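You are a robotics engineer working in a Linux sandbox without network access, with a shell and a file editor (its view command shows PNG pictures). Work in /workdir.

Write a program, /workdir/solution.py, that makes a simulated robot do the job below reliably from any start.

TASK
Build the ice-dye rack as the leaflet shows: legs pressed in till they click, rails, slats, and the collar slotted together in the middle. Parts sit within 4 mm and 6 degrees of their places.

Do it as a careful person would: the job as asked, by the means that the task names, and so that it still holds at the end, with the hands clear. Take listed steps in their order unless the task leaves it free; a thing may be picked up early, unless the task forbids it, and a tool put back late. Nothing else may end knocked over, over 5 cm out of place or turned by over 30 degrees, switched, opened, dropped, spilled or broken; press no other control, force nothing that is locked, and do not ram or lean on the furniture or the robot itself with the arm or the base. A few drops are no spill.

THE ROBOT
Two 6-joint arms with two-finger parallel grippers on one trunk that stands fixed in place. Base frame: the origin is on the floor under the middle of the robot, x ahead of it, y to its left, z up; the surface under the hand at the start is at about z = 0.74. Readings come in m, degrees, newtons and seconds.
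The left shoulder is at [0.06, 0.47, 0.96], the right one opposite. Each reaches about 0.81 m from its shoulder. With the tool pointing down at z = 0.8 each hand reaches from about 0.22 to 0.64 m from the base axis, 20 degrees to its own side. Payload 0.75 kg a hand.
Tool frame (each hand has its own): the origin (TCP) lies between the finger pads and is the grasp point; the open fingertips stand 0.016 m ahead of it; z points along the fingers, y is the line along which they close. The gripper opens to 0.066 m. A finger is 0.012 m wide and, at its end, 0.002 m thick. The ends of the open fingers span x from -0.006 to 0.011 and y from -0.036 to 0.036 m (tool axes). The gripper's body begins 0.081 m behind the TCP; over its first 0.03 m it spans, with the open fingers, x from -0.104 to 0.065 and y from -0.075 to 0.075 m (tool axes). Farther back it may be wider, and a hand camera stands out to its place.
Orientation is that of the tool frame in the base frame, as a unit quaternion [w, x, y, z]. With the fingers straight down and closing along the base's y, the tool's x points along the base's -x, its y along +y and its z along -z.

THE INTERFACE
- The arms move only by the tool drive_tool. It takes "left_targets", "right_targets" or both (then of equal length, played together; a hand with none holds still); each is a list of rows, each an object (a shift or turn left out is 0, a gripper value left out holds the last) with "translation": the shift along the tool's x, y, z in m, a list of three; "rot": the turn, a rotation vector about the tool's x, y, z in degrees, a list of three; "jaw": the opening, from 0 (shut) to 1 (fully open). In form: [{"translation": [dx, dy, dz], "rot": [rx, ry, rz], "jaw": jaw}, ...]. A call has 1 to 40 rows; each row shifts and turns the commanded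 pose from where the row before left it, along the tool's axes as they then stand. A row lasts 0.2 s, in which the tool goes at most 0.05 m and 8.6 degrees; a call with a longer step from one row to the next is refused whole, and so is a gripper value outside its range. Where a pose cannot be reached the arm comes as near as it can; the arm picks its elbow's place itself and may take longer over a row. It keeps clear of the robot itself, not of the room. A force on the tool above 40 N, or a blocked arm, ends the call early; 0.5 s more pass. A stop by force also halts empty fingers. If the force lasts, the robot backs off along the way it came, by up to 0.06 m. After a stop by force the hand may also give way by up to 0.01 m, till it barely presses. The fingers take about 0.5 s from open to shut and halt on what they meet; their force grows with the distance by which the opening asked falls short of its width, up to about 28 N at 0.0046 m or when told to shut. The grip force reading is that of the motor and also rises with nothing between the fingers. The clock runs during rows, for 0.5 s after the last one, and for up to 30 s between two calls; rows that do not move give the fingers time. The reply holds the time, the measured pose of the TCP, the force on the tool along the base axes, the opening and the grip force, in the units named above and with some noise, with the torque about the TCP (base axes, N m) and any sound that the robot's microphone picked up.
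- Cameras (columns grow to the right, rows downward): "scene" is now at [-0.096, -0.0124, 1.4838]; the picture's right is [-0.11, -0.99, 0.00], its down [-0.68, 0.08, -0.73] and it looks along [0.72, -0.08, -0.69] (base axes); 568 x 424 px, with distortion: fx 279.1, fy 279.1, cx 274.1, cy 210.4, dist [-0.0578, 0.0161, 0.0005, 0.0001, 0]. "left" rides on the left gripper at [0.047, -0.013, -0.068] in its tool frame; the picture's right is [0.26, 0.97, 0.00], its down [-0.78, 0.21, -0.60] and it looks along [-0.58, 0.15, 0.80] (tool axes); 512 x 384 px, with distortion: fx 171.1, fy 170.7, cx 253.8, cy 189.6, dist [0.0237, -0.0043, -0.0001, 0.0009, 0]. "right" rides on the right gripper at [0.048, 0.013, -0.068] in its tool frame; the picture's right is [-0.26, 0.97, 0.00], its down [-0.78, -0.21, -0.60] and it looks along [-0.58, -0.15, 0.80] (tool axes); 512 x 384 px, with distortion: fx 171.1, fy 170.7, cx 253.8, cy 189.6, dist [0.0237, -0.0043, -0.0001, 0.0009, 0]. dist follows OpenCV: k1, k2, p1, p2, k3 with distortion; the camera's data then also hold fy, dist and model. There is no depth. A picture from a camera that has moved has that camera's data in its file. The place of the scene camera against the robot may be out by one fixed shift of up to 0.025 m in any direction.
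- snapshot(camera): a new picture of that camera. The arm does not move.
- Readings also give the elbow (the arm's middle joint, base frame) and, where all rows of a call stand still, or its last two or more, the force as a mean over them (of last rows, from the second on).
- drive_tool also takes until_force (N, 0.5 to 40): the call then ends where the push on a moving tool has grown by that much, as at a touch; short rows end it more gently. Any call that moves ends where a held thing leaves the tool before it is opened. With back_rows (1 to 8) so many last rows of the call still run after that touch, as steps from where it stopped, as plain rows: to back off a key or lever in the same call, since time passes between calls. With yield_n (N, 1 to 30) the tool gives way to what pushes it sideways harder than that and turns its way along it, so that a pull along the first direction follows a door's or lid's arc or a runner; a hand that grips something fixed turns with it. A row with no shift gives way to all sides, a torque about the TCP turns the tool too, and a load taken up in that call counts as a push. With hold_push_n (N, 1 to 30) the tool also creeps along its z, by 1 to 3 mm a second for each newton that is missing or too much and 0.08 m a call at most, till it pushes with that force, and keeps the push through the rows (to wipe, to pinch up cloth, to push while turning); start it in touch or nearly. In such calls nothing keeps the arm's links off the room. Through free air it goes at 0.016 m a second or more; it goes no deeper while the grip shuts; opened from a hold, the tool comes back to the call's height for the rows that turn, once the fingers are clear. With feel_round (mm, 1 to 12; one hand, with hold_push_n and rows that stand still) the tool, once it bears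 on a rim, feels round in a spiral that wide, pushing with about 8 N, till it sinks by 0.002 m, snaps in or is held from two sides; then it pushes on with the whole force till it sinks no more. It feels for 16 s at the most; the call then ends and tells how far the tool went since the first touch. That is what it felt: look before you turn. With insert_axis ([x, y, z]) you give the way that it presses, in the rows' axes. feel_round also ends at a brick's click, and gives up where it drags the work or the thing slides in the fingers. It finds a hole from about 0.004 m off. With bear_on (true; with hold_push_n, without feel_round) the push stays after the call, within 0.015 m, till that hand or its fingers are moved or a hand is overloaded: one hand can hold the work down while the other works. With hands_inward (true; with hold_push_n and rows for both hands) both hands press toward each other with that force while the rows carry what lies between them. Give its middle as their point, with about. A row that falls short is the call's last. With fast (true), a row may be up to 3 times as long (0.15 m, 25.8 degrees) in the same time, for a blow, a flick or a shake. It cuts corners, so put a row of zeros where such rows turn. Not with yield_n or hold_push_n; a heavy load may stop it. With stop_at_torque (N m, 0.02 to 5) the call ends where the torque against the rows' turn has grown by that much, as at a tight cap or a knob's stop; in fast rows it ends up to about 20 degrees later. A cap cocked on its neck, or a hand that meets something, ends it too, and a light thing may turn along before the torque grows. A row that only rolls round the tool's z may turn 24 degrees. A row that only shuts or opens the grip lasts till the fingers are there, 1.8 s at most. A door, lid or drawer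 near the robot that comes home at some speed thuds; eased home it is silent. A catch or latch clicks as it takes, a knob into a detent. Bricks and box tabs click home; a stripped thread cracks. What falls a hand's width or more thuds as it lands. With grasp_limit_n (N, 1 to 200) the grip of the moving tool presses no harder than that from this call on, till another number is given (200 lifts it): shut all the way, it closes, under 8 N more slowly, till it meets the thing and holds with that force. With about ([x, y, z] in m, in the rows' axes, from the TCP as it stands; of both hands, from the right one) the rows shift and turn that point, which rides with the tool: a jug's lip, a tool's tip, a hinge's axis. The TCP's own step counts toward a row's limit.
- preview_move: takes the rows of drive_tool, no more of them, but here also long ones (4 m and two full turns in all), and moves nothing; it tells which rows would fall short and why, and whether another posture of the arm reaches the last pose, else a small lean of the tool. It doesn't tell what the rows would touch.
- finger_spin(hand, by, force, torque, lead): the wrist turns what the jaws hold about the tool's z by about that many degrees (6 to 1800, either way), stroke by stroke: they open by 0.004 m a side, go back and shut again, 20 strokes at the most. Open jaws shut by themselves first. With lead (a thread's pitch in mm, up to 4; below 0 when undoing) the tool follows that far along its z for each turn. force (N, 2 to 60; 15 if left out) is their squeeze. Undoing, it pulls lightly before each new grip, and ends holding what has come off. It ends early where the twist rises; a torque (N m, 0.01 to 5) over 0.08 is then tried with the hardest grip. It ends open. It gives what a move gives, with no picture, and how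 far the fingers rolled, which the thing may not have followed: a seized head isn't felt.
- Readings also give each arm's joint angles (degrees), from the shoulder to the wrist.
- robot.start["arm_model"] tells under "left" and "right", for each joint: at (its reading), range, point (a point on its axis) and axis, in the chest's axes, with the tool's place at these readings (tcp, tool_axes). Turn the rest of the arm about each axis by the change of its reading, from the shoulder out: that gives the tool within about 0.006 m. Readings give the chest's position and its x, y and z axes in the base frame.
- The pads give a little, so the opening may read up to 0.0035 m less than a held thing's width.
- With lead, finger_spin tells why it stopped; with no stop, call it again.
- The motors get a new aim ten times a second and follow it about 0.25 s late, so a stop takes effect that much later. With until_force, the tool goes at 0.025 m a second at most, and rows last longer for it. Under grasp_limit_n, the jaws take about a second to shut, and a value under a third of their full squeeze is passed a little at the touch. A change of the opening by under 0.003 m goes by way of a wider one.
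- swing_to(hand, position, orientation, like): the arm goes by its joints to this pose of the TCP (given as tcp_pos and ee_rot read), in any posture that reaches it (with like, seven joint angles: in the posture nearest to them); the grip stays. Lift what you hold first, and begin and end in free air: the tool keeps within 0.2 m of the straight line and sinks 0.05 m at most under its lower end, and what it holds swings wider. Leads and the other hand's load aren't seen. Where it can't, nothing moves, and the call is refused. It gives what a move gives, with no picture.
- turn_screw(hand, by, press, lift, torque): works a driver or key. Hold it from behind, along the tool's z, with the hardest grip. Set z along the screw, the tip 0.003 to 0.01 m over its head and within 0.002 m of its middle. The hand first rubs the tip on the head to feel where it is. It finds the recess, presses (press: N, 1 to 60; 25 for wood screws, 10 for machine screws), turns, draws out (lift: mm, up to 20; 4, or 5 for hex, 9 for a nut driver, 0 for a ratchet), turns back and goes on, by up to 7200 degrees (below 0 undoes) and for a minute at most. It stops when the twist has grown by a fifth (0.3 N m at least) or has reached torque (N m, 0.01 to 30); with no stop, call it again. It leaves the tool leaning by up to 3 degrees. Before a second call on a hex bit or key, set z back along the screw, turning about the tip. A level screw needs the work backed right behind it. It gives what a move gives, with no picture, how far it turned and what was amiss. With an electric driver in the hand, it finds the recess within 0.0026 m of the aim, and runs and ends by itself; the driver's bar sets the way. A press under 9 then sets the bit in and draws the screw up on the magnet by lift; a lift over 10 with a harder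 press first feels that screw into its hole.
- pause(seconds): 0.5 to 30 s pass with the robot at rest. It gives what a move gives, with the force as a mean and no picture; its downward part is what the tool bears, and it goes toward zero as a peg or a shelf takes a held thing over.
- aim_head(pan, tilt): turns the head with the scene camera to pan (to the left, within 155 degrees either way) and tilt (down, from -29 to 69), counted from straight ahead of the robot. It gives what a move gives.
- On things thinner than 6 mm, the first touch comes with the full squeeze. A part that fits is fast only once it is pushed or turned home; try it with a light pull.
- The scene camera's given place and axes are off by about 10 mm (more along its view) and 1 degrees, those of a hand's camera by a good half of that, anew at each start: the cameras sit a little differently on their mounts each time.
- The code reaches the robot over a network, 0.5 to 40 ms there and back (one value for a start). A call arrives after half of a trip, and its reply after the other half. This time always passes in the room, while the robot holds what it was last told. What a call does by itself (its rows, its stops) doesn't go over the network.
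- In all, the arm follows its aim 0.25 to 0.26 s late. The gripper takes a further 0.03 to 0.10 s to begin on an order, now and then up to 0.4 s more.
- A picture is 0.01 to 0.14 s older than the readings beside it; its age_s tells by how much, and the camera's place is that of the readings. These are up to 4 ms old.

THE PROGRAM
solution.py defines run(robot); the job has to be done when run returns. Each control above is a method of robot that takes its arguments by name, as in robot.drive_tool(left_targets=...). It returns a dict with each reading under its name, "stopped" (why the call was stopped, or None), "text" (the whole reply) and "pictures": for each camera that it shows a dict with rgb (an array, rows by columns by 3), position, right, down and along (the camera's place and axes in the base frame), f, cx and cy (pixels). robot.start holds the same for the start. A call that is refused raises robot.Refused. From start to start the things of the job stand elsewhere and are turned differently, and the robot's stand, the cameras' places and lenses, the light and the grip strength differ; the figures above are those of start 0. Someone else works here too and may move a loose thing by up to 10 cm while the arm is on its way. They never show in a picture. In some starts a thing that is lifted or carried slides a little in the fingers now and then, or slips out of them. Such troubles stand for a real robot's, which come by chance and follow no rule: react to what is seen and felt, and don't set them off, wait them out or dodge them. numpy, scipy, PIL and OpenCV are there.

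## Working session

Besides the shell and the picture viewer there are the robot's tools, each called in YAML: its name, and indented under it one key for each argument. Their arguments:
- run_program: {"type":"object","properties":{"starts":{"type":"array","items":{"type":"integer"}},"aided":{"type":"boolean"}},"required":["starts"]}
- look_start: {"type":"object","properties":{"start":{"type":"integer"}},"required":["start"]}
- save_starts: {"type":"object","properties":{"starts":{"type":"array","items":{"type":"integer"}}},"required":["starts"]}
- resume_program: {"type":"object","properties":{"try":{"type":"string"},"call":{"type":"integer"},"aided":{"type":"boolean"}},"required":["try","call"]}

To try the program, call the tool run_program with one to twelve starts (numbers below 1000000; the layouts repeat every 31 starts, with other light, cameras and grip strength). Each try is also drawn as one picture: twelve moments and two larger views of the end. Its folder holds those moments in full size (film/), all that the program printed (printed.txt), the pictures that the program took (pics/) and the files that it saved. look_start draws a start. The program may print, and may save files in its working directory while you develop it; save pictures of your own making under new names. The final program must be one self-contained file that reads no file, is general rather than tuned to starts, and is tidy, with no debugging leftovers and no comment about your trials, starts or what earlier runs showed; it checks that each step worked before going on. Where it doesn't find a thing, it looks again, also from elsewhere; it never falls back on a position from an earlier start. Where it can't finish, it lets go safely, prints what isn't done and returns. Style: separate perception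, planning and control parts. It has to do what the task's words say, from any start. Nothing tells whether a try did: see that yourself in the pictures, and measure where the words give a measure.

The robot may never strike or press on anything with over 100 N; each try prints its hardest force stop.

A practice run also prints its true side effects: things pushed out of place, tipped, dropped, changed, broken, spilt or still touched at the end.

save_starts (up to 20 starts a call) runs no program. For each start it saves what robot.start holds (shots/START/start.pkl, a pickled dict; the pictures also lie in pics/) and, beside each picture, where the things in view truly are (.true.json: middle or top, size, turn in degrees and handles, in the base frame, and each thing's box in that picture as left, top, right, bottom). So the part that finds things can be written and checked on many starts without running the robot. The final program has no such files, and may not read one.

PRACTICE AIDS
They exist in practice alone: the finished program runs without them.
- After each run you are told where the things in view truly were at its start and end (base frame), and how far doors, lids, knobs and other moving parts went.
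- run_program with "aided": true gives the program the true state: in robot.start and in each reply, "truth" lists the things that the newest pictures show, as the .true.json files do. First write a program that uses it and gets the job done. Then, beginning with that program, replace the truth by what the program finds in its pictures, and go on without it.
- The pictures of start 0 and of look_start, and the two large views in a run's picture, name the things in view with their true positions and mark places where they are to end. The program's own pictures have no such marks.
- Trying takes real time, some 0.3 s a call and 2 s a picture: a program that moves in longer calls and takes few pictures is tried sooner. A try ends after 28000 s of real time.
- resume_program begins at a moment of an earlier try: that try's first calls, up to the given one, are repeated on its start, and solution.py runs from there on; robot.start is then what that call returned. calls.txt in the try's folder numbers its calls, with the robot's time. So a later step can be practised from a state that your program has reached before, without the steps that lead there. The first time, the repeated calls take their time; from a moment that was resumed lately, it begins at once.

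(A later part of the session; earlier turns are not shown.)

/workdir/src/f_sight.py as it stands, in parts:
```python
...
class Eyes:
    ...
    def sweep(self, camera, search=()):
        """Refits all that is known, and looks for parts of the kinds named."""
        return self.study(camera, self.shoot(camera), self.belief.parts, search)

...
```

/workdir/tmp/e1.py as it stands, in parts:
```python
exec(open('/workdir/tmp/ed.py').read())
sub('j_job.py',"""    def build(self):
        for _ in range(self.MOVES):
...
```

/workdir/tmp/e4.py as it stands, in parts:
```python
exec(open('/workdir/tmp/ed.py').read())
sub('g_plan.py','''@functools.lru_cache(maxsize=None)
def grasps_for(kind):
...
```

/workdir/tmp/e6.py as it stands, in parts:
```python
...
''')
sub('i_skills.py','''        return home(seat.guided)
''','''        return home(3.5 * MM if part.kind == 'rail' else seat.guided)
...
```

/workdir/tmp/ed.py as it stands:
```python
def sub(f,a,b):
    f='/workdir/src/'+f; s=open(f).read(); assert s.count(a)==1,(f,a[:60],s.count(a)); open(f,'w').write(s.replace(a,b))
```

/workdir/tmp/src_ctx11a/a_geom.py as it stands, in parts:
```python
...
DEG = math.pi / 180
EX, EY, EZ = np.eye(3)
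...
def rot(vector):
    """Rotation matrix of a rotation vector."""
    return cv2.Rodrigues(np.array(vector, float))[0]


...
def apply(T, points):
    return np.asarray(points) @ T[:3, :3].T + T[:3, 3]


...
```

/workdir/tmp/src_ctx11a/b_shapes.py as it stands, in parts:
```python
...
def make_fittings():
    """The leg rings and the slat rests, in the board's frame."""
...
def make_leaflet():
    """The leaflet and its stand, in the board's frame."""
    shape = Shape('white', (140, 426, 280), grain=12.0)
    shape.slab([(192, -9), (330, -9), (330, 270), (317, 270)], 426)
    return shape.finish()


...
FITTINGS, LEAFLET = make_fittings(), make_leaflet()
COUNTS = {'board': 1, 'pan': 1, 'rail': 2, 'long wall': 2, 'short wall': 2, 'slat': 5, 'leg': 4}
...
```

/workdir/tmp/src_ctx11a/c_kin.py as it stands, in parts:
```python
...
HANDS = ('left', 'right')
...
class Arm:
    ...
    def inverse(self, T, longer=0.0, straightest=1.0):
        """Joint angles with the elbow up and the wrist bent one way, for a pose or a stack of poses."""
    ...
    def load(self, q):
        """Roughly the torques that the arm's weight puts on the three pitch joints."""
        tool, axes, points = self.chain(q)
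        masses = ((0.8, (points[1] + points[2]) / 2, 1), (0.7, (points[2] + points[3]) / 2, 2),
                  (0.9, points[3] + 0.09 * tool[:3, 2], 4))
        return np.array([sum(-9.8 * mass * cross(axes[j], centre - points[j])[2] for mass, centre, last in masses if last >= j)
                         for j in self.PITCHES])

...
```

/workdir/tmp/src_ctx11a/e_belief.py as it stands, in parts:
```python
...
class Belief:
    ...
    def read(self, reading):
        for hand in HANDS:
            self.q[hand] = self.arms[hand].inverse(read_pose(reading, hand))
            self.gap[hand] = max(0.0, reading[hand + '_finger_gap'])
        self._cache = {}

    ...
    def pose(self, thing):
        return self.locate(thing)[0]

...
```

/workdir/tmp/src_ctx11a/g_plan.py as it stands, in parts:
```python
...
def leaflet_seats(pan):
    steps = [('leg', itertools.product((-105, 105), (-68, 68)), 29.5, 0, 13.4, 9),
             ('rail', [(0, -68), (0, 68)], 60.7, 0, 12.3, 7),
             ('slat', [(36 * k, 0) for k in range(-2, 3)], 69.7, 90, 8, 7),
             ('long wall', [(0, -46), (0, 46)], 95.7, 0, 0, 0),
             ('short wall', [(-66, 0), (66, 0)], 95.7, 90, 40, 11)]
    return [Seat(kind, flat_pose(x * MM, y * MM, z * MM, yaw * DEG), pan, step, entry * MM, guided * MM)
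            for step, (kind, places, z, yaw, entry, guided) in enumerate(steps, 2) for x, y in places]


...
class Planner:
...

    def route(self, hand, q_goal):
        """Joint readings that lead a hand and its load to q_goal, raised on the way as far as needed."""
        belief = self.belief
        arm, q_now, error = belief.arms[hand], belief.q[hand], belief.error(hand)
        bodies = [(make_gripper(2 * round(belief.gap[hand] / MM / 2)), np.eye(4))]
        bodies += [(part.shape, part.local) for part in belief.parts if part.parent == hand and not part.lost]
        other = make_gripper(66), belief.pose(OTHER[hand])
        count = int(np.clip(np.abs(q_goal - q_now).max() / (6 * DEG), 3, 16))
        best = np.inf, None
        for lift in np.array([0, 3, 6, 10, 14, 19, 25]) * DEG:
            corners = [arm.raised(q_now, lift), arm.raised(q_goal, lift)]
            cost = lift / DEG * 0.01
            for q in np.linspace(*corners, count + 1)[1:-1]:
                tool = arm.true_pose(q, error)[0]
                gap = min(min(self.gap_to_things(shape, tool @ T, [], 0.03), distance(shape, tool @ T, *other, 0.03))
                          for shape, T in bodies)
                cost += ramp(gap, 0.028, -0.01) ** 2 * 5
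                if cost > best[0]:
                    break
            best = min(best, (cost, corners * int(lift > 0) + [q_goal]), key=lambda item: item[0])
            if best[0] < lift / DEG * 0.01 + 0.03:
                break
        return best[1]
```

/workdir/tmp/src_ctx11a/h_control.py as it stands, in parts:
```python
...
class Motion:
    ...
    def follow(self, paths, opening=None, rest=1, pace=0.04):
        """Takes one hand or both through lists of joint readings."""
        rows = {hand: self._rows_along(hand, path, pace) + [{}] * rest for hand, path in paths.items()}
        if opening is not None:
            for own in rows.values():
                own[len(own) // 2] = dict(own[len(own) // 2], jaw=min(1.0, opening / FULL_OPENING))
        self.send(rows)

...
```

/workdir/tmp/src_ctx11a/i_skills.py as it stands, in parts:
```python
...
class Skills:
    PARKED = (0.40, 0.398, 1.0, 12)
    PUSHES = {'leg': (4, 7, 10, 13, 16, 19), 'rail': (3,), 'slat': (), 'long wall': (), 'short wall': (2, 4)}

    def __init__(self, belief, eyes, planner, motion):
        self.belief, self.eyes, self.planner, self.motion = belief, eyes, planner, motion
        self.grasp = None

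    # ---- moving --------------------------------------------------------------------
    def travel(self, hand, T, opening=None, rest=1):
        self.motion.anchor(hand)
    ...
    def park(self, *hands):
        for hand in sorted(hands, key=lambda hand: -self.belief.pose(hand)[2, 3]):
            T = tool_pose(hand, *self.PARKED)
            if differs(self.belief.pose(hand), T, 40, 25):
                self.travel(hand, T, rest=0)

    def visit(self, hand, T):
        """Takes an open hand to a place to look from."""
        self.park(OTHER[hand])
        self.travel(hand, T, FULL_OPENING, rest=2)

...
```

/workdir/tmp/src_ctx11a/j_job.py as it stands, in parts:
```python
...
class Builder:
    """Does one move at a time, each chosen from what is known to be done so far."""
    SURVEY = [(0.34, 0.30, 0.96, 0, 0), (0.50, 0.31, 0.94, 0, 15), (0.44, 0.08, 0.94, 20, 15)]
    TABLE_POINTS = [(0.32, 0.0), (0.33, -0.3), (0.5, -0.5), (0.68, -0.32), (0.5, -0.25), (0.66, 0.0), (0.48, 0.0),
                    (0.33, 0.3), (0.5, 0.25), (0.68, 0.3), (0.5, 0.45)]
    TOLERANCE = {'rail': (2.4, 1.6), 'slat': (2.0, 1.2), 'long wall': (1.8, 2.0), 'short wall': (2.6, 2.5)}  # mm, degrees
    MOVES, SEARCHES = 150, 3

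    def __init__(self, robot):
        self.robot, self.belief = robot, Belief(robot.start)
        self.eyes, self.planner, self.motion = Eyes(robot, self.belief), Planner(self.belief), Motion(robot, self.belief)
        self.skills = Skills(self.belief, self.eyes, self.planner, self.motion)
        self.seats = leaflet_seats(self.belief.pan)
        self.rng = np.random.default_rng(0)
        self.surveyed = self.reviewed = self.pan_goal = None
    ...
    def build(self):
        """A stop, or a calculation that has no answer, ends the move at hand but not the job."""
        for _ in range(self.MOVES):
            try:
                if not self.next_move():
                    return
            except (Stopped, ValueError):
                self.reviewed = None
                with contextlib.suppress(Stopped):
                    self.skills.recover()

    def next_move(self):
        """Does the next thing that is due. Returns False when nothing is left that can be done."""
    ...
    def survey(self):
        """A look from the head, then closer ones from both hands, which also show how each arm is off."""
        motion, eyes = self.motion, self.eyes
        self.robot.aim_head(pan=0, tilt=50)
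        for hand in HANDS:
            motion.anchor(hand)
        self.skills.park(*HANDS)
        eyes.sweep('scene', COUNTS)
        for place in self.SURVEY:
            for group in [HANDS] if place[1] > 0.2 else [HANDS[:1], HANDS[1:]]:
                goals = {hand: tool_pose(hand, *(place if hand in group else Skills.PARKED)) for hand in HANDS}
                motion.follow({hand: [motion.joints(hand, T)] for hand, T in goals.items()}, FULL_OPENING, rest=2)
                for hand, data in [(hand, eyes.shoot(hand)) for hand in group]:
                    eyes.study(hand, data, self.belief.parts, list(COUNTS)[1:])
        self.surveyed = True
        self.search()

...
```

```bash
cd /workdir && python3 tmp/tr.py 029_start173 lo,sh 100 150 | cut -c1-220; echo; python3 tmp/tr.py 024_start129 lo,sh 100 150 | cut -c1-220; grep -n "DESCENDED\|> lower\|> reseat\|> put_down\|SOUND" runs/024_start129/debug.txt | tail -14 | sed -E 's/ +/ /g' | cut -c1-150
```

```text
100 620.6 lo[ -0.2 -45.   95. ] y0.0 t0 sh[297.5 143.2   8. ] y91.0 t0 lo[ -1.8  45.  117. ] y0.0 t1 sh[300.9   6.3   8. ] y1.0 t0
101 631.1 lo[-0.8 47.  95. ] y0.0 t0
106 654.3 sh[-68.   -1.2 179. ] y90.0 t0
107 655.7 sh[-67.   -1.2 154. ] y91.0 t2
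108 673.5 sh[-67.    1.8  95. ] y90.0 t0
111 691.7 sh[ 65.    2.1 180. ] y90.0 t0
112 693.1 sh[ 64.   -0.9 157. ] y90.0 t1
113 710.0 sh[ 65.    1.1 180. ] y89.0 t3
114 711.5 sh[ 67.    0.2 147. ] y89.0 t6
115 726.5 lo[  2.8 -47.  147. ] y-1.0 t1 sh[ 68.   -0.8 176. ] y89.0 t8 lo[  4.2  45.1 158. ] y-1.0 t8 sh[-62.   -1.1 149. ] y89.0 t4
116 728.0 lo[  6.8 -43.9 116. ] y-1.0 t6 sh[ 72.    0.3 151. ] y89.0 t2 lo[  8.2  47.1 137. ] y-1.0 t8 sh[-58.   2. 123.] y89.0 t8
117 744.2 lo[  3.7 -41.9  95. ] y0.0 t0 sh[ 69.1  -2.8 181. ] y89.0 t6 lo[ 5.2 48.1 95. ] y-2.0 t0 sh[-61.1   3.9  95. ] y89.0 t1
118 745.6 sh[ 71.1  -3.8 155. ] y88.0 t1
119 763.5 sh[226.4 -19.1  54. ] y46.0 t0
120 772.1 sh[224.3 -17.1   8. ] y46.0 t0
128 809.1 sh[-65.    1.9  95. ] y91.0 t0
138 855.0 sh[ 64.    2.1 182. ] y90.0 t0
139 856.4 sh[ 63.    1.1 155. ] y90.0 t1
140 874.9 sh[65.   0.1 95. ] y90.0 t1

100 623.5 lo[  1.5 -44.5 115. ] y0.0 t1 sh[300.9 -96.4   8. ] y-11.0 t0 lo[ 0.2 45.9 95. ] y0.0 t0 sh[331.2  99.    8. ] y-15.0 t0
101 632.4 lo[  1.9 -46.5  95. ] y0.0 t0
106 662.2 lo[ -0.2 -45.9  95. ] y0.0 t0
111 691.6 sh[-68.5  -9.2 181. ] y90.0 t1
112 693.9 sh[-67.1 -11.  156. ] y90.0 t0
113 711.8 sh[-65.7  -7.7 171. ] y89.0 t1
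114 714.1 sh[-65.6  -8.7 153. ] y89.0 t0
115 728.1 sh[-65.7  -7.7 181. ] y90.0 t1
116 729.5 sh[-66.1  -0.6 156. ] y90.0 t0
117 745.0 sh[-65.9  -1.6  95. ] y90.0 t1
120 761.4 sh[ 65.1   0.4 182. ] y90.0 t0
121 763.5 sh[ 64.3  -0.7 156. ] y89.0 t1
122 782.4 sh[64.5 -1.7 95. ] y90.0 t0
504: 544.8 72 DESCENDED True h -0.7 beside 0.3 []
528: 578.5 74 > lower lo4 r[site [23.8 0. 14.8] lean 15 open 32 c0.1] seat(long wall 0 -46) [ 0. -0. 0. -0. -0. 0.]
541: 595.4 74 DESCENDED True h 1.9 beside 0.8 []
561: 614.3 75 > lower lo5 r[site [42.9 0. 14.5] lean 15 open 32 c0.1] seat(long wall 0 46) [ 0. 0. 0. -0. -0. -0.]
571: 628.1 76 DESCENDED True h 1.8 beside 0.3 []
582: 644.0 77 > reseat lo5 seat(long wall 0 46)
619: 687.0 80 > lower sh7 r[site [ 8.4 -0. 20. ] lean -45 open 32 c1.6] seat(short wall 66 0) [-0. 0. 0. 0. -0. 0.]
642: 708.2 80 DESCENDED False h 17.8 beside 0.9 []
644: 710.4 80 > lower sh7 r[site [ 8.4 -0. 20. ] lean -45 open 32 c1.5] seat(short wall 66 0) [-0. 0. -0. -0. 0. 0.]
661: 724.4 81 DESCENDED False h 17.8 beside 1.3 []
663: 726.6 81 > lower sh7 r[site [ 8.4 -0. 20. ] lean -45 open 32 c1.5] seat(short wall 66 0) [ 0.2 -0.6 -0. -0. 0. 6.9]
681: 740.9 82 DESCENDED True h 0.5 beside 0.8 []
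701: 757.2 82 > lower sh8 r[site [ 5.1 0. 18.6] lean 15 open 32 c0.1] seat(short wall -66 0) [-0. -0. 0. -0. -0. 0.]
725: 778.2 83 DESCENDED True h -0.4 beside 0.9 []
```

```bash
cd /workdir && python3 - <<'E'
exec(open('tmp/ed.py').read())
sub('g_plan.py',"95.7, 90, 40, 11)]","95.7, 90, 40, 14)]")
sub('i_skills.py',"'short wall': (2, 4)}","'short wall': (2, 4, 8)}")
E
cat src/c_kin.py; ls runs/025_start142 runs/025_start142/film | head -40; cat tmp/st.py
```

```text
# ======================================================================================
# Arm kinematics
# ======================================================================================
HANDS = ('left', 'right')
OTHER = {'left': 'right', 'right': 'left'}
TOOL_DOWN = np.diag([-1.0, 1.0, -1.0])


class Arm:
    """One arm: waist, shoulder, elbow, forearm roll, wrist pitch, wrist roll.

    The true tool pose differs from the one read by an error vector: joint offsets, sag of the three
    pitch joints per N m, link lengths, a nudge of the base, a local remainder, and the camera's mount.
    """
    UPPER_LEAN = 11.23 * DEG
    PITCHES = [1, 2, 4]
    HAND_BALLS = np.array([(2, 32, -17, 47), (2, -32, -17, 47), (0, 48, -85, 54), (0, -48, -85, 54),
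                           (-63, 0, -109, 63), (35, 0, -78, 48), (0, 0, -178, 60)]) * MM
    OFFSETS, SAG, LINKS, BASE, SLACK, MOUNT = (slice(a, b) for a, b in ((0, 6), (6, 9), (9, 12), (12, 18), (18, 24), (24, 30)))
    DOUBT = np.r_[np.full(6, 2.0 * DEG), np.array([0.1, 0.3, 0.4]) * DEG, np.full(3, 1.5 * MM),
                  np.full(3, 4.5 * MM), np.full(3, 0.3 * DEG), np.full(3, 0.45 * MM), np.full(3, 0.12 * DEG),
                  np.array([4.5, 4.5, 6.0]) * MM, np.full(3, 0.4 * DEG)]

    def __init__(self, start, hand):
        model = start['arm_model'][hand]
        points = np.array(model['point'])
        self.shoulder = np.array(start['chest position']) + points[1] @ np.array(start['chest axes'])
        self.links = np.linalg.norm(np.diff([points[1], points[3], points[5], model['tcp']], axis=0), axis=1)
        self.limits = np.array(model['range'])[[0, 1, 3, 4, 5, 6]] * DEG
        self.mount = inv(read_pose(start, hand)) @ camera_pose(start['pictures'][hand])

    def chain(self, q, longer=0.0):
        """The tool pose, and each joint's axis and a point on it."""
        upper, fore, hand = self.links + longer
        R1 = rot(EZ * q[0])
        side = R1[:, 1]
        elbow = self.shoulder + upper * (rot(side * (q[1] + self.UPPER_LEAN)) @ EZ)
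        R3 = rot(side * (q[1] + q[2])) @ R1
        wrist = elbow + fore * R3[:, 2]
        R4 = R3 @ rot(EZ * q[3])
        R5 = R4 @ rot(EY * q[4])
        tool = pose(wrist + hand * R5[:, 2], R5 @ rot(EZ * q[5]))
        axes = np.array([EZ, side, side, R3[:, 2], R4[:, 1], R5[:, 2]])
        return tool, axes, np.array([self.shoulder, self.shoulder, elbow, wrist, wrist, wrist])

    def forward(self, q):
        return self.chain(q)[0]

    def body_gap(self, q):
        """The gap between the hand and the robot's platform or the arm's own foot, for a stack of joint readings."""
        def outside(across, up):
            return np.hypot(across.clip(0), up.clip(0)) + np.maximum(across, up).clip(None, 0)

        flat = q.reshape(-1, 6)
        upper = Rotation.from_euler('ZY', flat[:, :2] + (0, self.UPPER_LEAN)).as_matrix()
        fore = Rotation.from_euler('ZY', np.c_[flat[:, 0], flat[:, 1] + flat[:, 2]]).as_matrix()
        tool = fore @ Rotation.from_euler('ZYZ', flat[:, 3:]).as_matrix()
        wrist = self.links[0] * upper[..., 2] + self.links[1] * fore[..., 2]
        x, y, z = (wrist[..., None] + tool @ (self.HAND_BALLS[:, :3] + EZ * self.links[2]).T).transpose(1, 0, 2)
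        gaps = np.minimum(outside(x - 0.096, z + 0.142), outside(np.hypot(x, y) - 0.09, z + 0.082)) - self.HAND_BALLS[:, 3]
        return gaps.min(1).reshape(q.shape[:-1])

    def inverse(self, T, longer=0.0, straightest=1.0):
        """Joint angles with the elbow up and the wrist bent one way, for a pose or a stack of poses."""
        upper, fore, hand = self.links + longer
        w = T[..., :3, 3] - hand * T[..., :3, 2] - self.shoulder
        waist = np.arctan2(w[..., 1], w[..., 0])
        bend = np.arccos((((w * w).sum(-1) - upper ** 2 - fore ** 2) / (2 * upper * fore)).clip(-1, straightest))
        lean = (np.arctan2(np.hypot(w[..., 0], w[..., 1]), w[..., 2])
                - np.arctan2(fore * np.sin(bend), upper + fore * np.cos(bend)))
        c, s, cp, sp = np.cos(waist), np.sin(waist), np.cos(lean + bend), np.sin(lean + bend)
        rows = np.stack([np.stack(row, -1) for row in ((c * cp, s * cp, -sp), (-s, c, 0 * c), (c * sp, s * sp, cp))], -2)
        M = rows @ T[..., :3, :3]
        return np.stack([waist, lean - self.UPPER_LEAN, bend + self.UPPER_LEAN, np.arctan2(M[..., 1, 2], M[..., 0, 2]),
                         np.arccos(M[..., 2, 2].clip(-1, 1)), np.arctan2(M[..., 2, 1], -M[..., 2, 0])], -1)

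    def raised(self, q, angle):
        """The arm swung up at the shoulder; once the upper arm stands upright, at the elbow."""
        share = np.clip(q[1] + self.UPPER_LEAN - 4 * DEG, 0, angle)
        return q - np.array([0, share, angle - share, 0, 0, 0])

    def load(self, q):
        """Roughly the torques that the arm's weight puts on the three pitch joints."""
        tool, axes, points = self.chain(q)
        masses = ((0.8, (points[1] + points[2]) / 2, 1), (0.7, (points[2] + points[3]) / 2, 2),
                  (0.9, points[3] + 0.09 * tool[:3, 2], 4))
        return np.array([sum(-9.8 * mass * cross(axes[j], centre - points[j])[2] for mass, centre, last in masses if last >= j)
                         for j in self.PITCHES])

    def true_pose(self, q, error):
        """Where the tool is when the joints read q, and how that depends on the error vector."""
        load = self.load(q)
        angles = q + error[self.OFFSETS]
        angles[self.PITCHES] += error[self.SAG] * load
        tool, axes, points = self.chain(angles, error[self.LINKS])
        J = np.zeros((6, len(error)))
        J[:, self.OFFSETS] = np.vstack([cross(axes, tool[:3, 3] - points).T, axes.T])
        J[:, self.SAG] = J[:, self.PITCHES] * load
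        J[:3, self.LINKS] = np.array([unit(points[2] - points[1]), axes[3], axes[5]]).T
        J[:, self.BASE] = lever(tool[:3, 3] - self.shoulder)
        J[:, self.SLACK] = np.eye(6)
        return nudged(self._base(error) @ tool, error[self.SLACK]), J

    def reading_for(self, T, error):
        """The joint readings at which the tool is truly at T."""
        q = self.rough_reading(nudged(T, -error[self.SLACK]), error)
        q[self.PITCHES] -= error[self.SAG] * self.load(q)
        return q

    def rough_reading(self, T, error):
        """As reading_for, for a stack of poses, leaving out the smallest terms. The elbow stays a little bent."""
        straightest = math.cos(10 * DEG + error[self.OFFSETS][2])
        return self.inverse(inv(self._base(error)) @ T, error[self.LINKS], straightest) - error[self.OFFSETS]

    def _base(self, error):
        return nudged(pose(self.shoulder), error[self.BASE]) @ pose(-self.shoulder)


def read_pose(reading, hand):
    w, x, y, z = reading[hand + '_ee_rot']
    return pose(reading[hand + '_tcp_pos'], Rotation.from_quat([x, y, z, w]).as_matrix())


def camera_pose(data):
    return pose(data['position'], Rotation.from_matrix(np.array([data['right'], data['down'], data['along']]).T).as_matrix())
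runs/025_start142:
calls.txt
film
film.png
out.pkl
pics
printed.txt
solution.py

runs/025_start142/film:
00_0s.png
01_0s.png
02_2s.png
03_2s.png
04_3s.png
05_3s.png
06_5s.png
07_5s.png
08_8s.png
09_8s.png
10_8s.png
11_8s.png
import pickle,numpy as np,json,glob,re,sys
np.set_printoptions(precision=2,suppress=True,linewidth=200)
for n in map(int,sys.argv[1:]):
    s=pickle.load(open(f'shots/{n}/start.pkl','rb'))
    print(n%31,n,np.array(s['left_tcp_pos']),np.array(s['left_elbow']),np.array(s['left_joint angles'])[[0,1,3]].round(),np.array(s['right_tcp_pos']))
```

```bash
cd /workdir && ls shots | sort -n | tr '\n' ' ' | cut -c1-900; echo; python3 tmp/st.py $(ls shots | sort -n) | sort -k4 -t' ' | awk '{print}' > tmp/allst.txt; python3 - <<'E'
import pickle,numpy as np,glob
rows=[]
for f in glob.glob('/workdir/shots/*/start.pkl'):
    s=pickle.load(open(f,'rb')); n=int(f.split('/')[-2])
    rows.append((s['left_joint angles'][0],n,n%31,np.round(s['left_tcp_pos'],2),np.round(s['left_elbow'],2),s['right_joint angles'][0],np.round(s['right_tcp_pos'],2)))
rows.sort(key=lambda r:r[0])
for r in rows[:8]: print(r)
rows.sort(key=lambda r:r[5])
print()
for r in rows[:5]: print(r)
print(len(rows))
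E
```

```text
0 1 2 3 4 5 6 7 8 9 10 11 12 13 14 15 16 17 18 19 20 21 22 23 24 25 26 27 28 29 30 49 80 111 156 158 159 161 164 168 170 173 176 178 180 187 189 190 192 195 199 201 204 207 209 211 220 221 230 232 235 240 242 251 263 266 271 273 282 294 297 302 304 325 328 333 356 359 387 390 418 421 449 452 483 514 545 576 607 638 669 

(-0.1, 176, 21, array([0.3 , 0.47, 1.04]), array([0.  , 0.47, 1.26]), 18.9, array([ 0.34, -0.37,  1.04]))
(-0.1, 207, 21, array([0.3 , 0.47, 1.04]), array([0.  , 0.47, 1.26]), 6.2, array([ 0.37, -0.44,  0.99]))
(-0.1, 21, 21, array([0.3 , 0.47, 1.04]), array([0.  , 0.47, 1.26]), 25.6, array([ 0.32, -0.34,  1.01]))
(-0.1, 156, 1, array([0.3 , 0.47, 0.99]), array([0.01, 0.47, 1.26]), 22.8, array([ 0.4 , -0.33,  1.  ]))
(-0.1, 187, 1, array([0.3 , 0.47, 1.04]), array([0.  , 0.47, 1.26]), 38.1, array([ 0.33, -0.26,  1.08]))
(-0.1, 1, 1, array([0.3 , 0.47, 1.04]), array([0.  , 0.47, 1.26]), 32.4, array([ 0.37, -0.27,  0.98]))
(0.1, 9, 9, array([0.3 , 0.47, 1.04]), array([0.  , 0.47, 1.26]), 38.1, array([ 0.33, -0.26,  1.04]))
(0.1, 195, 9, array([0.3 , 0.47, 1.04]), array([0.  , 0.47, 1.26]), 40.1, array([ 0.36, -0.22,  1.02]))

(-0.1, 207, 21, array([0.3 , 0.47, 1.04]), array([0.  , 0.47, 1.26]), 6.2, array([ 0.37, -0.44,  0.99]))
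(0.2, 161, 6, array([0.3 , 0.47, 1.01]), array([0.  , 0.47, 1.26]), 17.0, array([ 0.44, -0.35,  1.02]))
(-0.1, 176, 21, array([0.3 , 0.47, 1.04]), array([0.  , 0.47, 1.26]), 18.9, array([ 0.34, -0.37,  1.04]))
(55.8, 325, 15, array([0.35, 0.04, 1.01]), array([0.19, 0.28, 1.17]), 21.6, array([ 0.42, -0.33,  0.99]))
(56.1, 170, 15, array([0.35, 0.04, 0.96]), array([0.19, 0.28, 1.16]), 21.7, array([ 0.4 , -0.34,  1.05]))
91
```

View /workdir/runs/025_start142/film/00_0s.png

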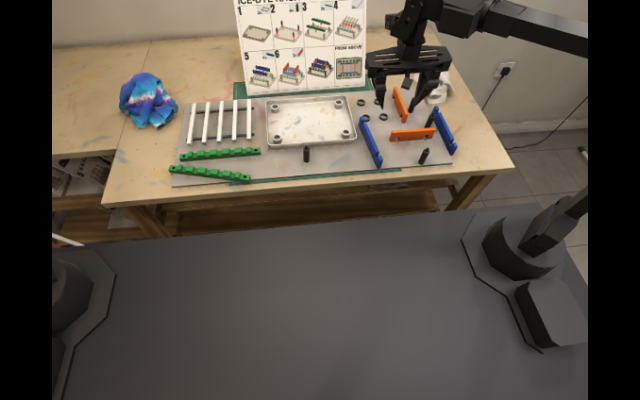

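```bash
cd /workdir && ls runs/025_start142/pics | head -20; cat runs/025_start142/solution.py | tail -30; cat runs/025_start142/printed.txt | head -30
```

```text
000_left.json
000_left.png
000_right.json
000_right.png
000_scene.json
000_scene.png
002_scene.json
002_scene.png
004_scene.json
004_scene.png
006_scene.json
006_scene.png
008_scene.json
008_scene.png
009_left.json
009_left.png
import pickle
def run(robot):
    out=[]
    for pan,tilt in ((50,35),(85,35),(120,35),(-70,35)):
        robot.aim_head(pan=pan,tilt=tilt)
        r=robot.snapshot(camera='scene'); out.append(r)
        print(pan,[ {k:v for k,v in t.items() if k!='box'} for t in r.get('truth',[]) if 'rack' not in t['name'] and 'wall' not in t['name'] and 'rail' not in t['name']])
    out.append(robot.snapshot(camera='left'))
    pickle.dump((robot.start,out),open('out.pkl','wb'))
50 [{'name': 'drip pan', 'centre': [0.577, -0.085, 0.761], 'size': [0.27, 0.2, 0.024], 'yaw': -90.0, 'tilt': 0, 'foot_top_z': [0.749, 0.773]}]
85 [{'name': 'drip pan', 'centre': [0.577, -0.085, 0.761], 'size': [0.27, 0.2, 0.024], 'yaw': -90.0, 'tilt': 0, 'foot_top_z': [0.749, 0.773]}]
120 [{'name': 'drip pan', 'centre': [0.577, -0.085, 0.761], 'size': [0.27, 0.2, 0.024], 'yaw': -90.0, 'tilt': 0, 'foot_top_z': [0.749, 0.773]}]
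-70 [{'name': 'drip pan', 'centre': [0.577, -0.085, 0.761], 'size': [0.27, 0.2, 0.024], 'yaw': -90.0, 'tilt': 0, 'foot_top_z': [0.749, 0.773]}]
```

```bash
cd /workdir && python3 - <<'E'
import cv2,numpy as np
a=[cv2.imread(f'runs/025_start142/pics/{n}.png') for n in ('002_scene','004_scene')]
cv2.imwrite('tmp/a.png',np.hstack(a))
import pickle
s,out=pickle.load(open('runs/025_start142/out.pkl','rb'))
print(s['left_joint angles'],s['left_tcp_pos'],s['left_elbow'],s['right_joint angles'],s['head pan, tilt'])
print(s['arm_model']['left']['range'])
E
```

```text
[-34.4, 22.8, 0.0, 58.9, -0.2, 99.5, -34.2] [0.4427, 0.7326, 1.0572] [0.201, 0.567, 1.2132] [39.2, 1.6, 0.0, 94.4, 0.0, 84.5, 39.0] [-7.3, 57.7]
[[-175.0, 175.0], [-104.0, 70.0], [0.0, 0.0], [2.0, 178.0], [-175.0, 175.0], [-105.0, 126.0], [-175.0, 175.0]]
```

View /workdir/tmp/a.png

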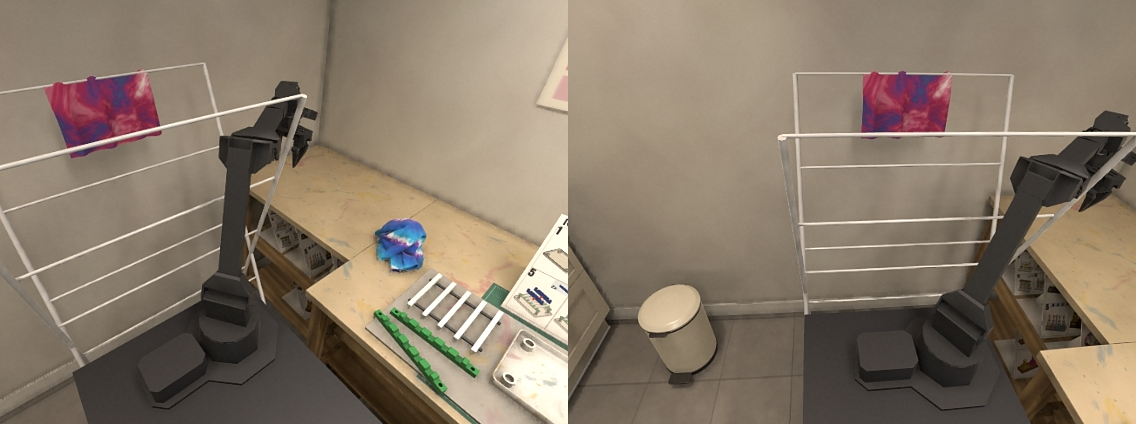

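```bash
cd /workdir && sed -n 268,297p src/b_shapes.py && sed -n '/^class Eyes/,$p' src/f_sight.py && python3 - <<'E'
import pickle,numpy as np
s,out=pickle.load(open('runs/025_start142/out.pkl','rb'))
import json,glob
print(open('shots/18/pics/000_scene.true.json').read()[:300] if glob.glob('shots/18/pics/000_scene.true.json') else glob.glob('shots/18/*'))
E
```

```text
            shape.line(tip[i], root[i], normals[i - 1], normals[i], EZ * 0, EZ * 0, weight=1.0 * (i < 3))
            shape.line(tip[i], tip[(i + 1) % 4], EZ, normals[i], EZ * 0, EZ * 0)
        shape.solid(np.vstack([tip, root]))
        shape.solid(np.vstack([root, placed([(x, y, z) for x, z in ((-23, -51), (-23, -75), (13, -62)) for y in (6, 40)])]))
        shape.solid(placed([(23 + 8 * math.cos(a), y, 8 * math.sin(a) - 51.5)
                            for a in np.arange(10) * math.pi / 5 for y in (7.8, 23.6)]))
    return shape.finish()


@functools.lru_cache(maxsize=None)
def make_gripper(gap):
    """The whole hand in the tool's frame at an opening in mm, for keeping it clear of things."""
    shape = Shape('dark', (170, 150, 250), grain=6.0)
    for side in (1, -1):
        knuckle = [(x, y, z) for x in (-25, 27) for y in (5, 31) for z in (-40, -82)]
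        shape.solid((np.vstack([FINGER.reshape(-1, 3), (-6, 0, 16), (-6, 2, 16)]) + EY * gap / 2) * (1, side, 1))
        shape.solid((np.vstack([FINGER[1], knuckle]) + EY * gap / 2) * (1, side, 1))
    shape.box((-36, -75, -135), (36, 75, -81))
    shape.slab([(-30, -81), (-65, -81), (-106, -105), (-106, -150), (-30, -150)], 84)
    shape.box((30, -28, -110), (66, 28, -62))
    shape.box((-38, -42, -240), (38, 42, -135))
    return shape.finish()


SHAPES = {'board': make_board(), 'pan': make_pan(), 'leg': make_leg(), 'rail': make_rail(), 'slat': make_slat(),
          'long wall': make_wall('blue', 180, 66, 1), 'short wall': make_wall('orange', 136, 46, -1)}
FITTINGS, LEAFLET = make_fittings(), make_leaflet()
COUNTS = {'board': 1, 'pan': 1, 'rail': 2, 'long wall': 2, 'short wall': 2, 'slat': 5, 'leg': 4}
SPARES = {'leg': 2, 'slat': 2, 'long wall': 1, 'short wall': 1}
TABLE, BOARD_TOP, PAN_FLOOR = 0.740, 0.749, -0.009
class Eyes:
    """Takes pictures and works them into the belief."""

    def __init__(self, robot, belief):
        self.robot, self.belief = robot, belief

    def shoot(self, camera):
        return self.robot.snapshot(camera=camera)['pictures'][camera]

    def study(self, camera, data, parts, search=()):
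        view = View(self.belief, camera, data)
        if camera in HANDS:
            view.align()
        view.track(parts)
        for kind in search:
            view.detect(kind)
        return view

    def sweep(self, camera, search=()):
        """Refits all that is known, and looks for parts of the kinds named."""
        return self.study(camera, self.shoot(camera), self.belief.parts, search)

    def look(self, hand, *first):
        """A close look: the parts named, then the pan and the nearest others."""
        belief, here = self.belief, self.belief.pose(hand)[:3, 3]
        others = [p for p in belief.things() if not p.lost and p not in first and p is not belief.pan]
        others.sort(key=lambda p: p.shape.clearance(apply(inv(belief.pose(p)), [here]))[0])
        return self.study(hand, self.shoot(hand), list(first) + [belief.pan] * (belief.pan not in first) + others[:5])
{"time_s": 0.0, "things": [{"name": "drip pan", "centre": [0.577, -0.085, 0.761], "size": [0.27, 0.2, 0.024], "yaw": -90.0, "tilt": 0, "foot_top_z": [0.749, 0.773], "box": [212, 195, 286, 245]}, {"name": "notched rail", "centre": [0.405, 0.218, 0.76], "size": [0.236, 0.018, 0.022], "yaw": -105.0, "t
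```

```bash
cd /workdir && python3 - <<'E'
exec(open('tmp/ed.py').read())
sub('b_shapes.py',"FITTINGS, LEAFLET = make_fittings(), make_leaflet()\n","FITTINGS, LEAFLET = make_fittings(), make_leaflet()\nAIRER_POST = np.array([-0.19, 0.70, 0.48])  # from the board, at the height of the left forearm\n")
sub('g_plan.py','''    def route(self, hand, q_goal):''','''    def way_in(self):
        """If the left arm stands beyond the airer's post: joint readings that draw it back with the hand level, and in."""
        belief, arm, q = self.belief, self.belief.arms['left'], self.belief.q['left']
        post = math.atan2(*(apply(belief.pose(belief.board), AIRER_POST) - arm.shoulder)[1::-1])
        clear, level = max(q[0], post + 23 * DEG), np.array([0, 15 * DEG, 0])
        wrists = [rot(EZ * waist) @ (reach, 0, 0.25) for waist, reach in
                  ((clear, 0.42), (clear, 0.3), (clear, 0.18), (clear, 0.07), (0, 0.07), (0, 0.2))]
        joints = [q] + [arm.inverse(pose(arm.shoulder + wrist + EZ * arm.links[2])) for wrist in wrists]
        return [np.r_[each[:3], level] for each in joints if q[0] > post]

    def route(self, hand, q_goal):''')
sub('i_skills.py','''    def visit(self, hand, T):''','''    def draw_in(self):
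        """A left arm that is turned outward may have the airer between it and the table."""
        if self.belief.q['left'][0] > 5 * DEG:
            self.park('right')
            self.eyes.sweep('scene', ['board'])
            if not self.belief.board.lost:
                self.motion.follow({'left': self.planner.way_in()})

    def visit(self, hand, T):''')
sub('j_job.py','''        self.skills.park(*HANDS)
        eyes.sweep('scene', COUNTS)''','''        self.skills.draw_in()
        self.skills.park(*HANDS)
        eyes.sweep('scene', COUNTS)''')
sub('j_job.py','''        """A stop, or a calculation that has no answer, ends the move at hand but not the job."""
        for _ in range(self.MOVES):
            try:
                if not self.next_move():
                    return
            except (Stopped, ValueError):
                self.reviewed = None
''','''        """A stop, or a calculation that has no answer, ends the move at hand; only many in a row end the job."""
        stops = 0
        for _ in range(self.MOVES):
            try:
                if stops == self.STOPS or not self.next_move():
                    return
                stops = 0
            except (Stopped, ValueError):
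                self.reviewed, stops = None, stops + 1
''')
sub('j_job.py',"MOVES, SEARCHES = 150, 3","MOVES, SEARCHES, STOPS = 150, 3, 8")
E
sed -n '/    def detect/,/    def _adopt/p' src/f_sight.py; sed -n 1,80p src/e_belief.py
```

```text
    def detect(self, kind):
        """Looks for the lost parts of a kind anywhere in the picture."""
        belief, tried = self.belief, []
        while any(part.lost for part in belief.of_kind(kind)):
            best, (evidence, free) = None, self._evidence(kind)
            for centre, yaw in self._seeds(kind, evidence, free, tried):
                tried.append(centre)
                ranges = np.linspace(0.92, 1.06, 8) if kind == 'board' else (1.0,)
                matches = [self._try(kind, T, scale=scale) for T in self._postures(kind, centre, yaw) for scale in ranges]
                best = max((m for m in matches if self._credible(m, evidence * free) and self._on_table(kind, m.pose[:3, 3])),
                           key=lambda m: m.rank, default=None)
                if best:
                    break
            if best is None:
                return
            lost = [part for part in belief.of_kind(kind) if part.lost]
            self._adopt(min(lost, key=lambda p: 0.15 if p.local is None else norm(belief.pose(p)[:3, 3] - best.pose[:3, 3])), best)

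    def _adopt(self, part, match):


# ======================================================================================
# Perception, part 2: one Kalman filter over the cameras, the arms and the parts
# ======================================================================================
class Part:
    """A thing on the table. Its pose is kept relative to its parent: None (the room), a hand, or the pan.

    A lost part didn't show where it was expected; it stays an obstacle there until it is found or forgotten.
    One without sightings can't be tracked, only found afresh.
    """

    def __init__(self, kind, rows):
        self.kind, self.shape, self.rows = kind, SHAPES[kind], rows
        self.parent = self.local = None
        self.lost = True
        self.sightings = 0
        self.seat = None


class Belief:
    """The estimated errors of the scene camera and both arms, the parts' poses, and their joint covariance."""

    def __init__(self, start):
        self.arms = {hand: Arm(start, hand) for hand in HANDS}
        self.rows = {'scene': slice(0, 6), 'left': slice(6, 36), 'right': slice(36, 66)}
        self.errors = np.zeros(66)
        kinds = [kind for kind, count in COUNTS.items() for _ in range(count + SPARES.get(kind, 0))]
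        self.parts = [Part(kind, slice(66 + 6 * i, 72 + 6 * i)) for i, kind in enumerate(kinds)]
        self.board, self.pan = self.parts[:2]
        self.P = np.diag(np.r_[np.zeros(6), Arm.DOUBT, Arm.DOUBT, np.zeros(6 * len(kinds))] ** 2)
        self.P[:6, :6] = spread(np.array([15, 15, 25]), 1.0, camera_pose(start['pictures']['scene'])[:3, :3])
        self.q, self.gap, self.seen_at = {}, {}, {}
        self.vain_searches = 0
        self.read(start)

    def read(self, reading):
        for hand in HANDS:
            self.q[hand] = self.arms[hand].inverse(read_pose(reading, hand))
            self.gap[hand] = max(0.0, reading[hand + '_finger_gap'])
        self._cache = {}

    def error(self, hand):
        return self.errors[self.rows[hand]]

    def pose(self, thing):
        return self.locate(thing)[0]

    def locate(self, thing):
        """The pose of a hand or a part, and the Jacobian from the filter's state to its nudge."""
        if thing not in self._cache:
            T, J = np.eye(4), np.zeros((6, len(self.P)))
            if thing in HANDS:
                T, J[:, self.rows[thing]] = self.arms[thing].true_pose(self.q[thing], self.error(thing))
            elif thing is not None:
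                T, J = self._child(thing.parent, thing.local, thing.rows)
            self._cache[thing] = T, J
        return self._cache[thing]

    def _child(self, parent, local, rows):
        base, J = self.locate(parent)
        T = base @ local
        J = lever(T[:3, 3] - base[:3, 3]) @ J
        J[:, rows] += both(base[:3, :3])
        return T, J

    def camera(self, name, given):
        if name == 'scene':
            return self._child(None, nudged(given, self.errors[self.rows[name]]), self.rows[name])
        end = self.rows[name].stop
        return self._child(name, nudged(self.arms[name].mount, self.error(name)[Arm.MOUNT]), slice(end - 6, end))

    def relative(self, located, origin):
        """The pose of one located thing and the Jacobian of its nudge as seen from another."""
        (T, J), (base, J_base) = located, origin
        return T, J - lever(T[:3, 3] - base[:3, 3]) @ J_base

    def doubt(self, thing, origin):
        """The covariance of thing's pose relative to origin, in the room's axes."""
        J = self.relative(self.locate(thing), self.locate(origin))[1]
```

save_starts:
  starts: [142]

```text
shots/142: start.pkl, pics/000_scene.true.json, pics/000_right.true.json, pics/000_left.true.json
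```

```bash
cd /workdir && ./mk.sh src/z_debug.py && head -30 tmp/mock.py
```

```text
# kinematic mock of the robot: exercises the job logic only.  usage: mock.py TROUBLE LAYOUT...
import sys; _argv=sys.argv; sys.argv=['x']
exec(open('/workdir/tmp/p1.py').read())
os.makedirs('/workdir/tmp/mockrun',exist_ok=True); os.chdir('/workdir/tmp/mockrun')
TROUBLE=float(_argv[1])
class Refused(Exception): pass
class FakeMatch: good=True; clear=True; seen=1.0; score=0.9
class FakeView:
    def __init__(s,parts): s.matches={p:FakeMatch() for p in parts if p.local is not None and not p.lost}
class Robot:
    Refused=Refused
    def __init__(s,layout):
        s.start=pickle.load(open(f'/workdir/shots/{layout}/start.pkl','rb')); s.truth=truth_belief(layout); s.t=0; s.gap={h:0.066 for h in HANDS}
        s.rng=np.random.default_rng(layout); s.hidden=[]; s.first=True; s.snapped=set()
    def aim_head(s,**k): pass
    def snapshot(s,camera): return {'pictures':{camera:{'rgb':np.zeros((4,4,3))}}}
    def swing_to(s,hand,position,orientation,like): assert len(like)==7; return s.drive_tool(**{hand+'_targets':[{}]})
    def drive_tool(s,**k):
        B=Dbg.b; b=B.belief; r={'stopped':None,'text':''}; s.t+=0.5+0.2*max(map(len,k.values())); r['t']=s.t
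        for key,rows in k.items():
            assert 1<=len(rows)<=40
            h=key.split('_')[0]
            for row in rows:
                assert norm(row.get('translation',0))<=0.05 and norm(row.get('rot',0))<=8.6
                if 'jaw' in row:
                    assert 0<=row['jaw']<=1
                    s.gap[h]=row['jaw']*0.066
                    if row['jaw']==0 and s.rng.random()>TROUBLE: s.gap[h]=(s.way.grasp.width-1.5)*MM
        held=b.held()
        if held and s.rng.random()<TROUBLE/10:
```

```bash
cd /workdir && timeout 550 python3 tmp/mock.py 0.0 142 2>&1 | tail -5; head -20 tmp/mockrun/debug.txt | cut -c1-120
```

```text
  File "/workdir/tmp/mock.py", line 13, in __init__
    s.start=pickle.load(open(f'/workdir/shots/{layout}/start.pkl','rb')); s.truth=truth_belief(layout); s.t=0; s.gap={h:0.066 for h in HANDS}
                                                                                  ~~~~~~~~~~~~^^^^^^^^
  File "<string>", line 6, in truth_belief
IndexError: list index out of rangehead: cannot open 'tmp/mockrun/debug.txt' for reading: No such file or directory
```

```bash
cd /workdir && cat tmp/p1.py | head -30; sed -n 30,80p tmp/mock.py
```

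```text
# offline planner run on true layouts
exec(open('/workdir/tmp/off.py').read())
np.set_printoptions(precision=0,suppress=True)
def truth_belief(s):
    start=pickle.load(open(f'/workdir/shots/{s}/start.pkl','rb')); b=Belief(start)
    rows=open('/workdir/tmp/table.txt').read().split('== start ')[s+1].split('\n')[1:]
    import re
    slats=[]
    for r in rows:
        m=re.match(r'\s+(.*?)\s+\[(.*?)\] yaw\s+(\S+) tilt\s+(\S+)',r)
        if not m or m[1] not in KIND: continue
        kind=KIND[m[1]]; c=np.array(eval(m[2])); yaw=float(m[3])*DEG; tilt=float(m[4])
        R=rot(EZ*(yaw+(kind=='slat' or (kind=='leg' and tilt>45))*math.pi/2))
        if kind=='leg' and tilt>45: R=R@QUARTER_Y
        elif tilt>45 and kind!='slat': R=R@QUARTER_X
        p=next(p for p in b.of_kind(kind) if p.lost); b.put(p,pose(c,R),np.zeros((6,6))); p.lost=False; p.sightings=3
        if kind=='slat' and abs(abs(yaw/DEG)-90)<0.6: slats.append(c)
    xs=[round(c[0]-0.057,3) for c in slats]; bx=min((0.45,0.5,0.55),key=lambda v:-sum(abs(x-v)<0.0015 for x in xs))
    ys=[c[1] for c in slats if abs(c[0]-0.057-bx)<0.0015]
    by=max((-0.135,-0.085,-0.035,0.015,0.065),key=lambda v:sum(any(abs(y-v-0.19-0.045*k)<0.0015 for k in range(5)) for y in ys))
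    b.put(b.board,pose((bx,by,BOARD_TOP)),np.zeros((6,6))); b.board.lost=False
    return b
def lean(w): G=w.grasp.T; return math.degrees(math.asin(np.clip(cross(w.grasp.approach,G[:3,2])@G[:3,1],-1,1)))
def show(p,k): return '%s%s%s%.1f'%(k[:2]+('~' if p.pick.grasp.start is not p.pick.grasp.T else '^' if len(p.pick.grasp.slacks)==1 else ''),p.pick.hand[0],'>H' if p.taker else '>R' if p.seat.base is None else ':',p.cost)
if __name__=='__main__' and sys.argv[0].endswith('p1.py'):
  for s in map(int,sys.argv[1:]):
    b=truth_belief(s); pl=Planner(b); seats=leaflet_seats(b.pan); t=time.time(); out=[]
    T=pl.pan_place(seats); now=b.pose(b.pan); block=pl.in_the_way(T) if T is not now else []
    out.append('board%s pan%s move%s'%(b.pose(b.board)[:2,3]*1000,now[:2,3]*1000,(T-now)[:2,3]*1000)); t1=time.time()-t
    for p in block:
        if held and s.rng.random()<TROUBLE/10:
            s.gap[held.parent]=0; r['stopped']='slip'
            pl=next(B.planner.free_places(held,RESTING[held.kind][s.rng.integers(len(RESTING[held.kind]))],b.pose(held)[:2,3]))[1]
            s.hidden.append((held.kind,pl.T))
        elif s.rng.random()<TROUBLE/50: r['stopped']='force'
        for h in HANDS:
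            T=b.arms[h].forward(B.motion.goal[h]); x,y,z,w=Rotation.from_matrix(T[:3,:3]).as_quat()
            r[h+'_tcp_pos']=T[:3,3]; r[h+'_ee_rot']=[w,x,y,z]; r[h+'_finger_gap']=s.gap[h]; r[h+'_ft_force']=[0,0,0]; r[h+'_joint angles']=[0]*7
        if held and held.kind=='leg' and any(B.planner.off_seat(held,x)[0]<0.003 for x in B.seats[:4]): r['heard']='snap'
        return r
def fake_study(self,camera,data,parts,search=()):
    b,R=self.belief,self.robot
    if R.first:
        R.first=False
        for p,t in zip(b.parts,R.truth.parts):
            if t.local is not None: b.put(p,t.local,spread(1,0.3)); p.lost=False; p.sightings=3
    for kind,T in list(R.hidden):
        if kind in search and R.rng.random()<0.6:
            p=next(p for p in b.of_kind(kind) if p.lost); b.put(p,T,spread(1,0.3)); p.lost=False; p.seat=None; R.hidden=[x for x in R.hidden if x[1] is not T]
    for p in parts[:2]:
        if p.parent is b.pan and p.kind!='leg' and R.rng.random()<TROUBLE: b.shift(p,shifted(b.pose(p),EX*0.005))
    return FakeView(parts)
Eyes.study=fake_study
_mis=Belief.mislay
def mis(self,part):
    if part.parent not in HANDS: Dbg.b.robot.hidden.append((part.kind,self.pose(part)))
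    _mis(self,part)
Belief.mislay=mis
_take=Skills.take
def take(self,part,way): self.motion.robot.way=way; return _take(self,part,way)
Skills.take=take
exec(compile(open('/workdir/src/z_debug.py').read().replace("pickle.dump((state(b)","0 and pickle.dump((state(b)").replace("pickle.dump({k:v","0 and pickle.dump({k:v"),'z_debug','exec'))
for layout in map(int,_argv[2:]):
    Dbg.t=0; CAP=3000; Dbg.f=open(f'debug{layout}.txt','w',buffering=1); t=time.time(); R=Robot(layout); print(layout,end=' ',flush=True); run(R); print('   sim %.0f s, cpu %.0f s'%(R.t,time.time()-t),flush=True)
```

```bash
cd /workdir && sed -i "s/split('== start ')\[s+1\]/split('== start ')[s%31+1]/" tmp/p1.py && timeout 550 python3 tmp/mock.py 0.0 142 2>&1 | tail -5; head -12 tmp/mockrun/debug142.txt | cut -c1-120
```

```text
142 The rack is built.
   sim 647 s, cpu 7 s
   0.0    1  > survey
   0.0    1   ANCHOR left adrift moved [0. 0. 0.]
   0.0    1   ANCHOR right adrift moved [0. 0. 0.]
   2.9    1   look 1 scene bo0:0.90/1.0 pa1:0.90/1.0 ra2:0.90/1.0 ra3:0.90/1.0 lo4:0.90/1.0 lo5:0.90/1.0 sh7:0.90/1.0 sh
  14.6    1   look 2 scene bo0:0.90/1.0 pa1:0.90/1.0 ra2:0.90/1.0 ra3:0.90/1.0 lo4:0.90/1.0 lo5:0.90/1.0 sh7:0.90/1.0 sh
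  16.3    1   look 3 left bo0:0.90/1.0 d[0. 0. 0.] [0. 0. 0.] pa1:0.90/1.0 d[0. 0. 0.] [0. 0. 0.] ra2:0.90/1.0 ra3:0.90/
  16.3    1   look 4 right bo0:0.90/1.0 d[0. 0. 0.] [0. 0. 0.] pa1:0.90/1.0 d[0. 0. 0.] [0. 0. 0.] ra2:0.90/1.0 ra3:0.90
  18.2    1   look 5 left bo0:0.90/1.0 d[0. 0. 0.] [0. 0. 0.] pa1:0.90/1.0 d[0. 0. 0.] [0. 0. 0.] ra2:0.90/1.0 ra3:0.90/
  18.2    1   look 6 right bo0:0.90/1.0 d[0. 0. 0.] [0. 0. 0.] pa1:0.90/1.0 d[0. 0. 0.] [0. 0. 0.] ra2:0.90/1.0 ra3:0.90
  20.5    1   look 7 left bo0:0.90/1.0 d[0. 0. 0.] [0. 0. 0.] pa1:0.90/1.0 d[0. 0. 0.] [0. 0. 0.] ra2:0.90/1.0 ra3:0.90/
  23.4    1   look 8 right bo0:0.90/1.0 d[0. 0. 0.] [0. 0. 0.] pa1:0.90/1.0 d[0. 0. 0.] [0. 0. 0.] ra2:0.90/1.0 ra3:0.90
  23.4    1   > search
```

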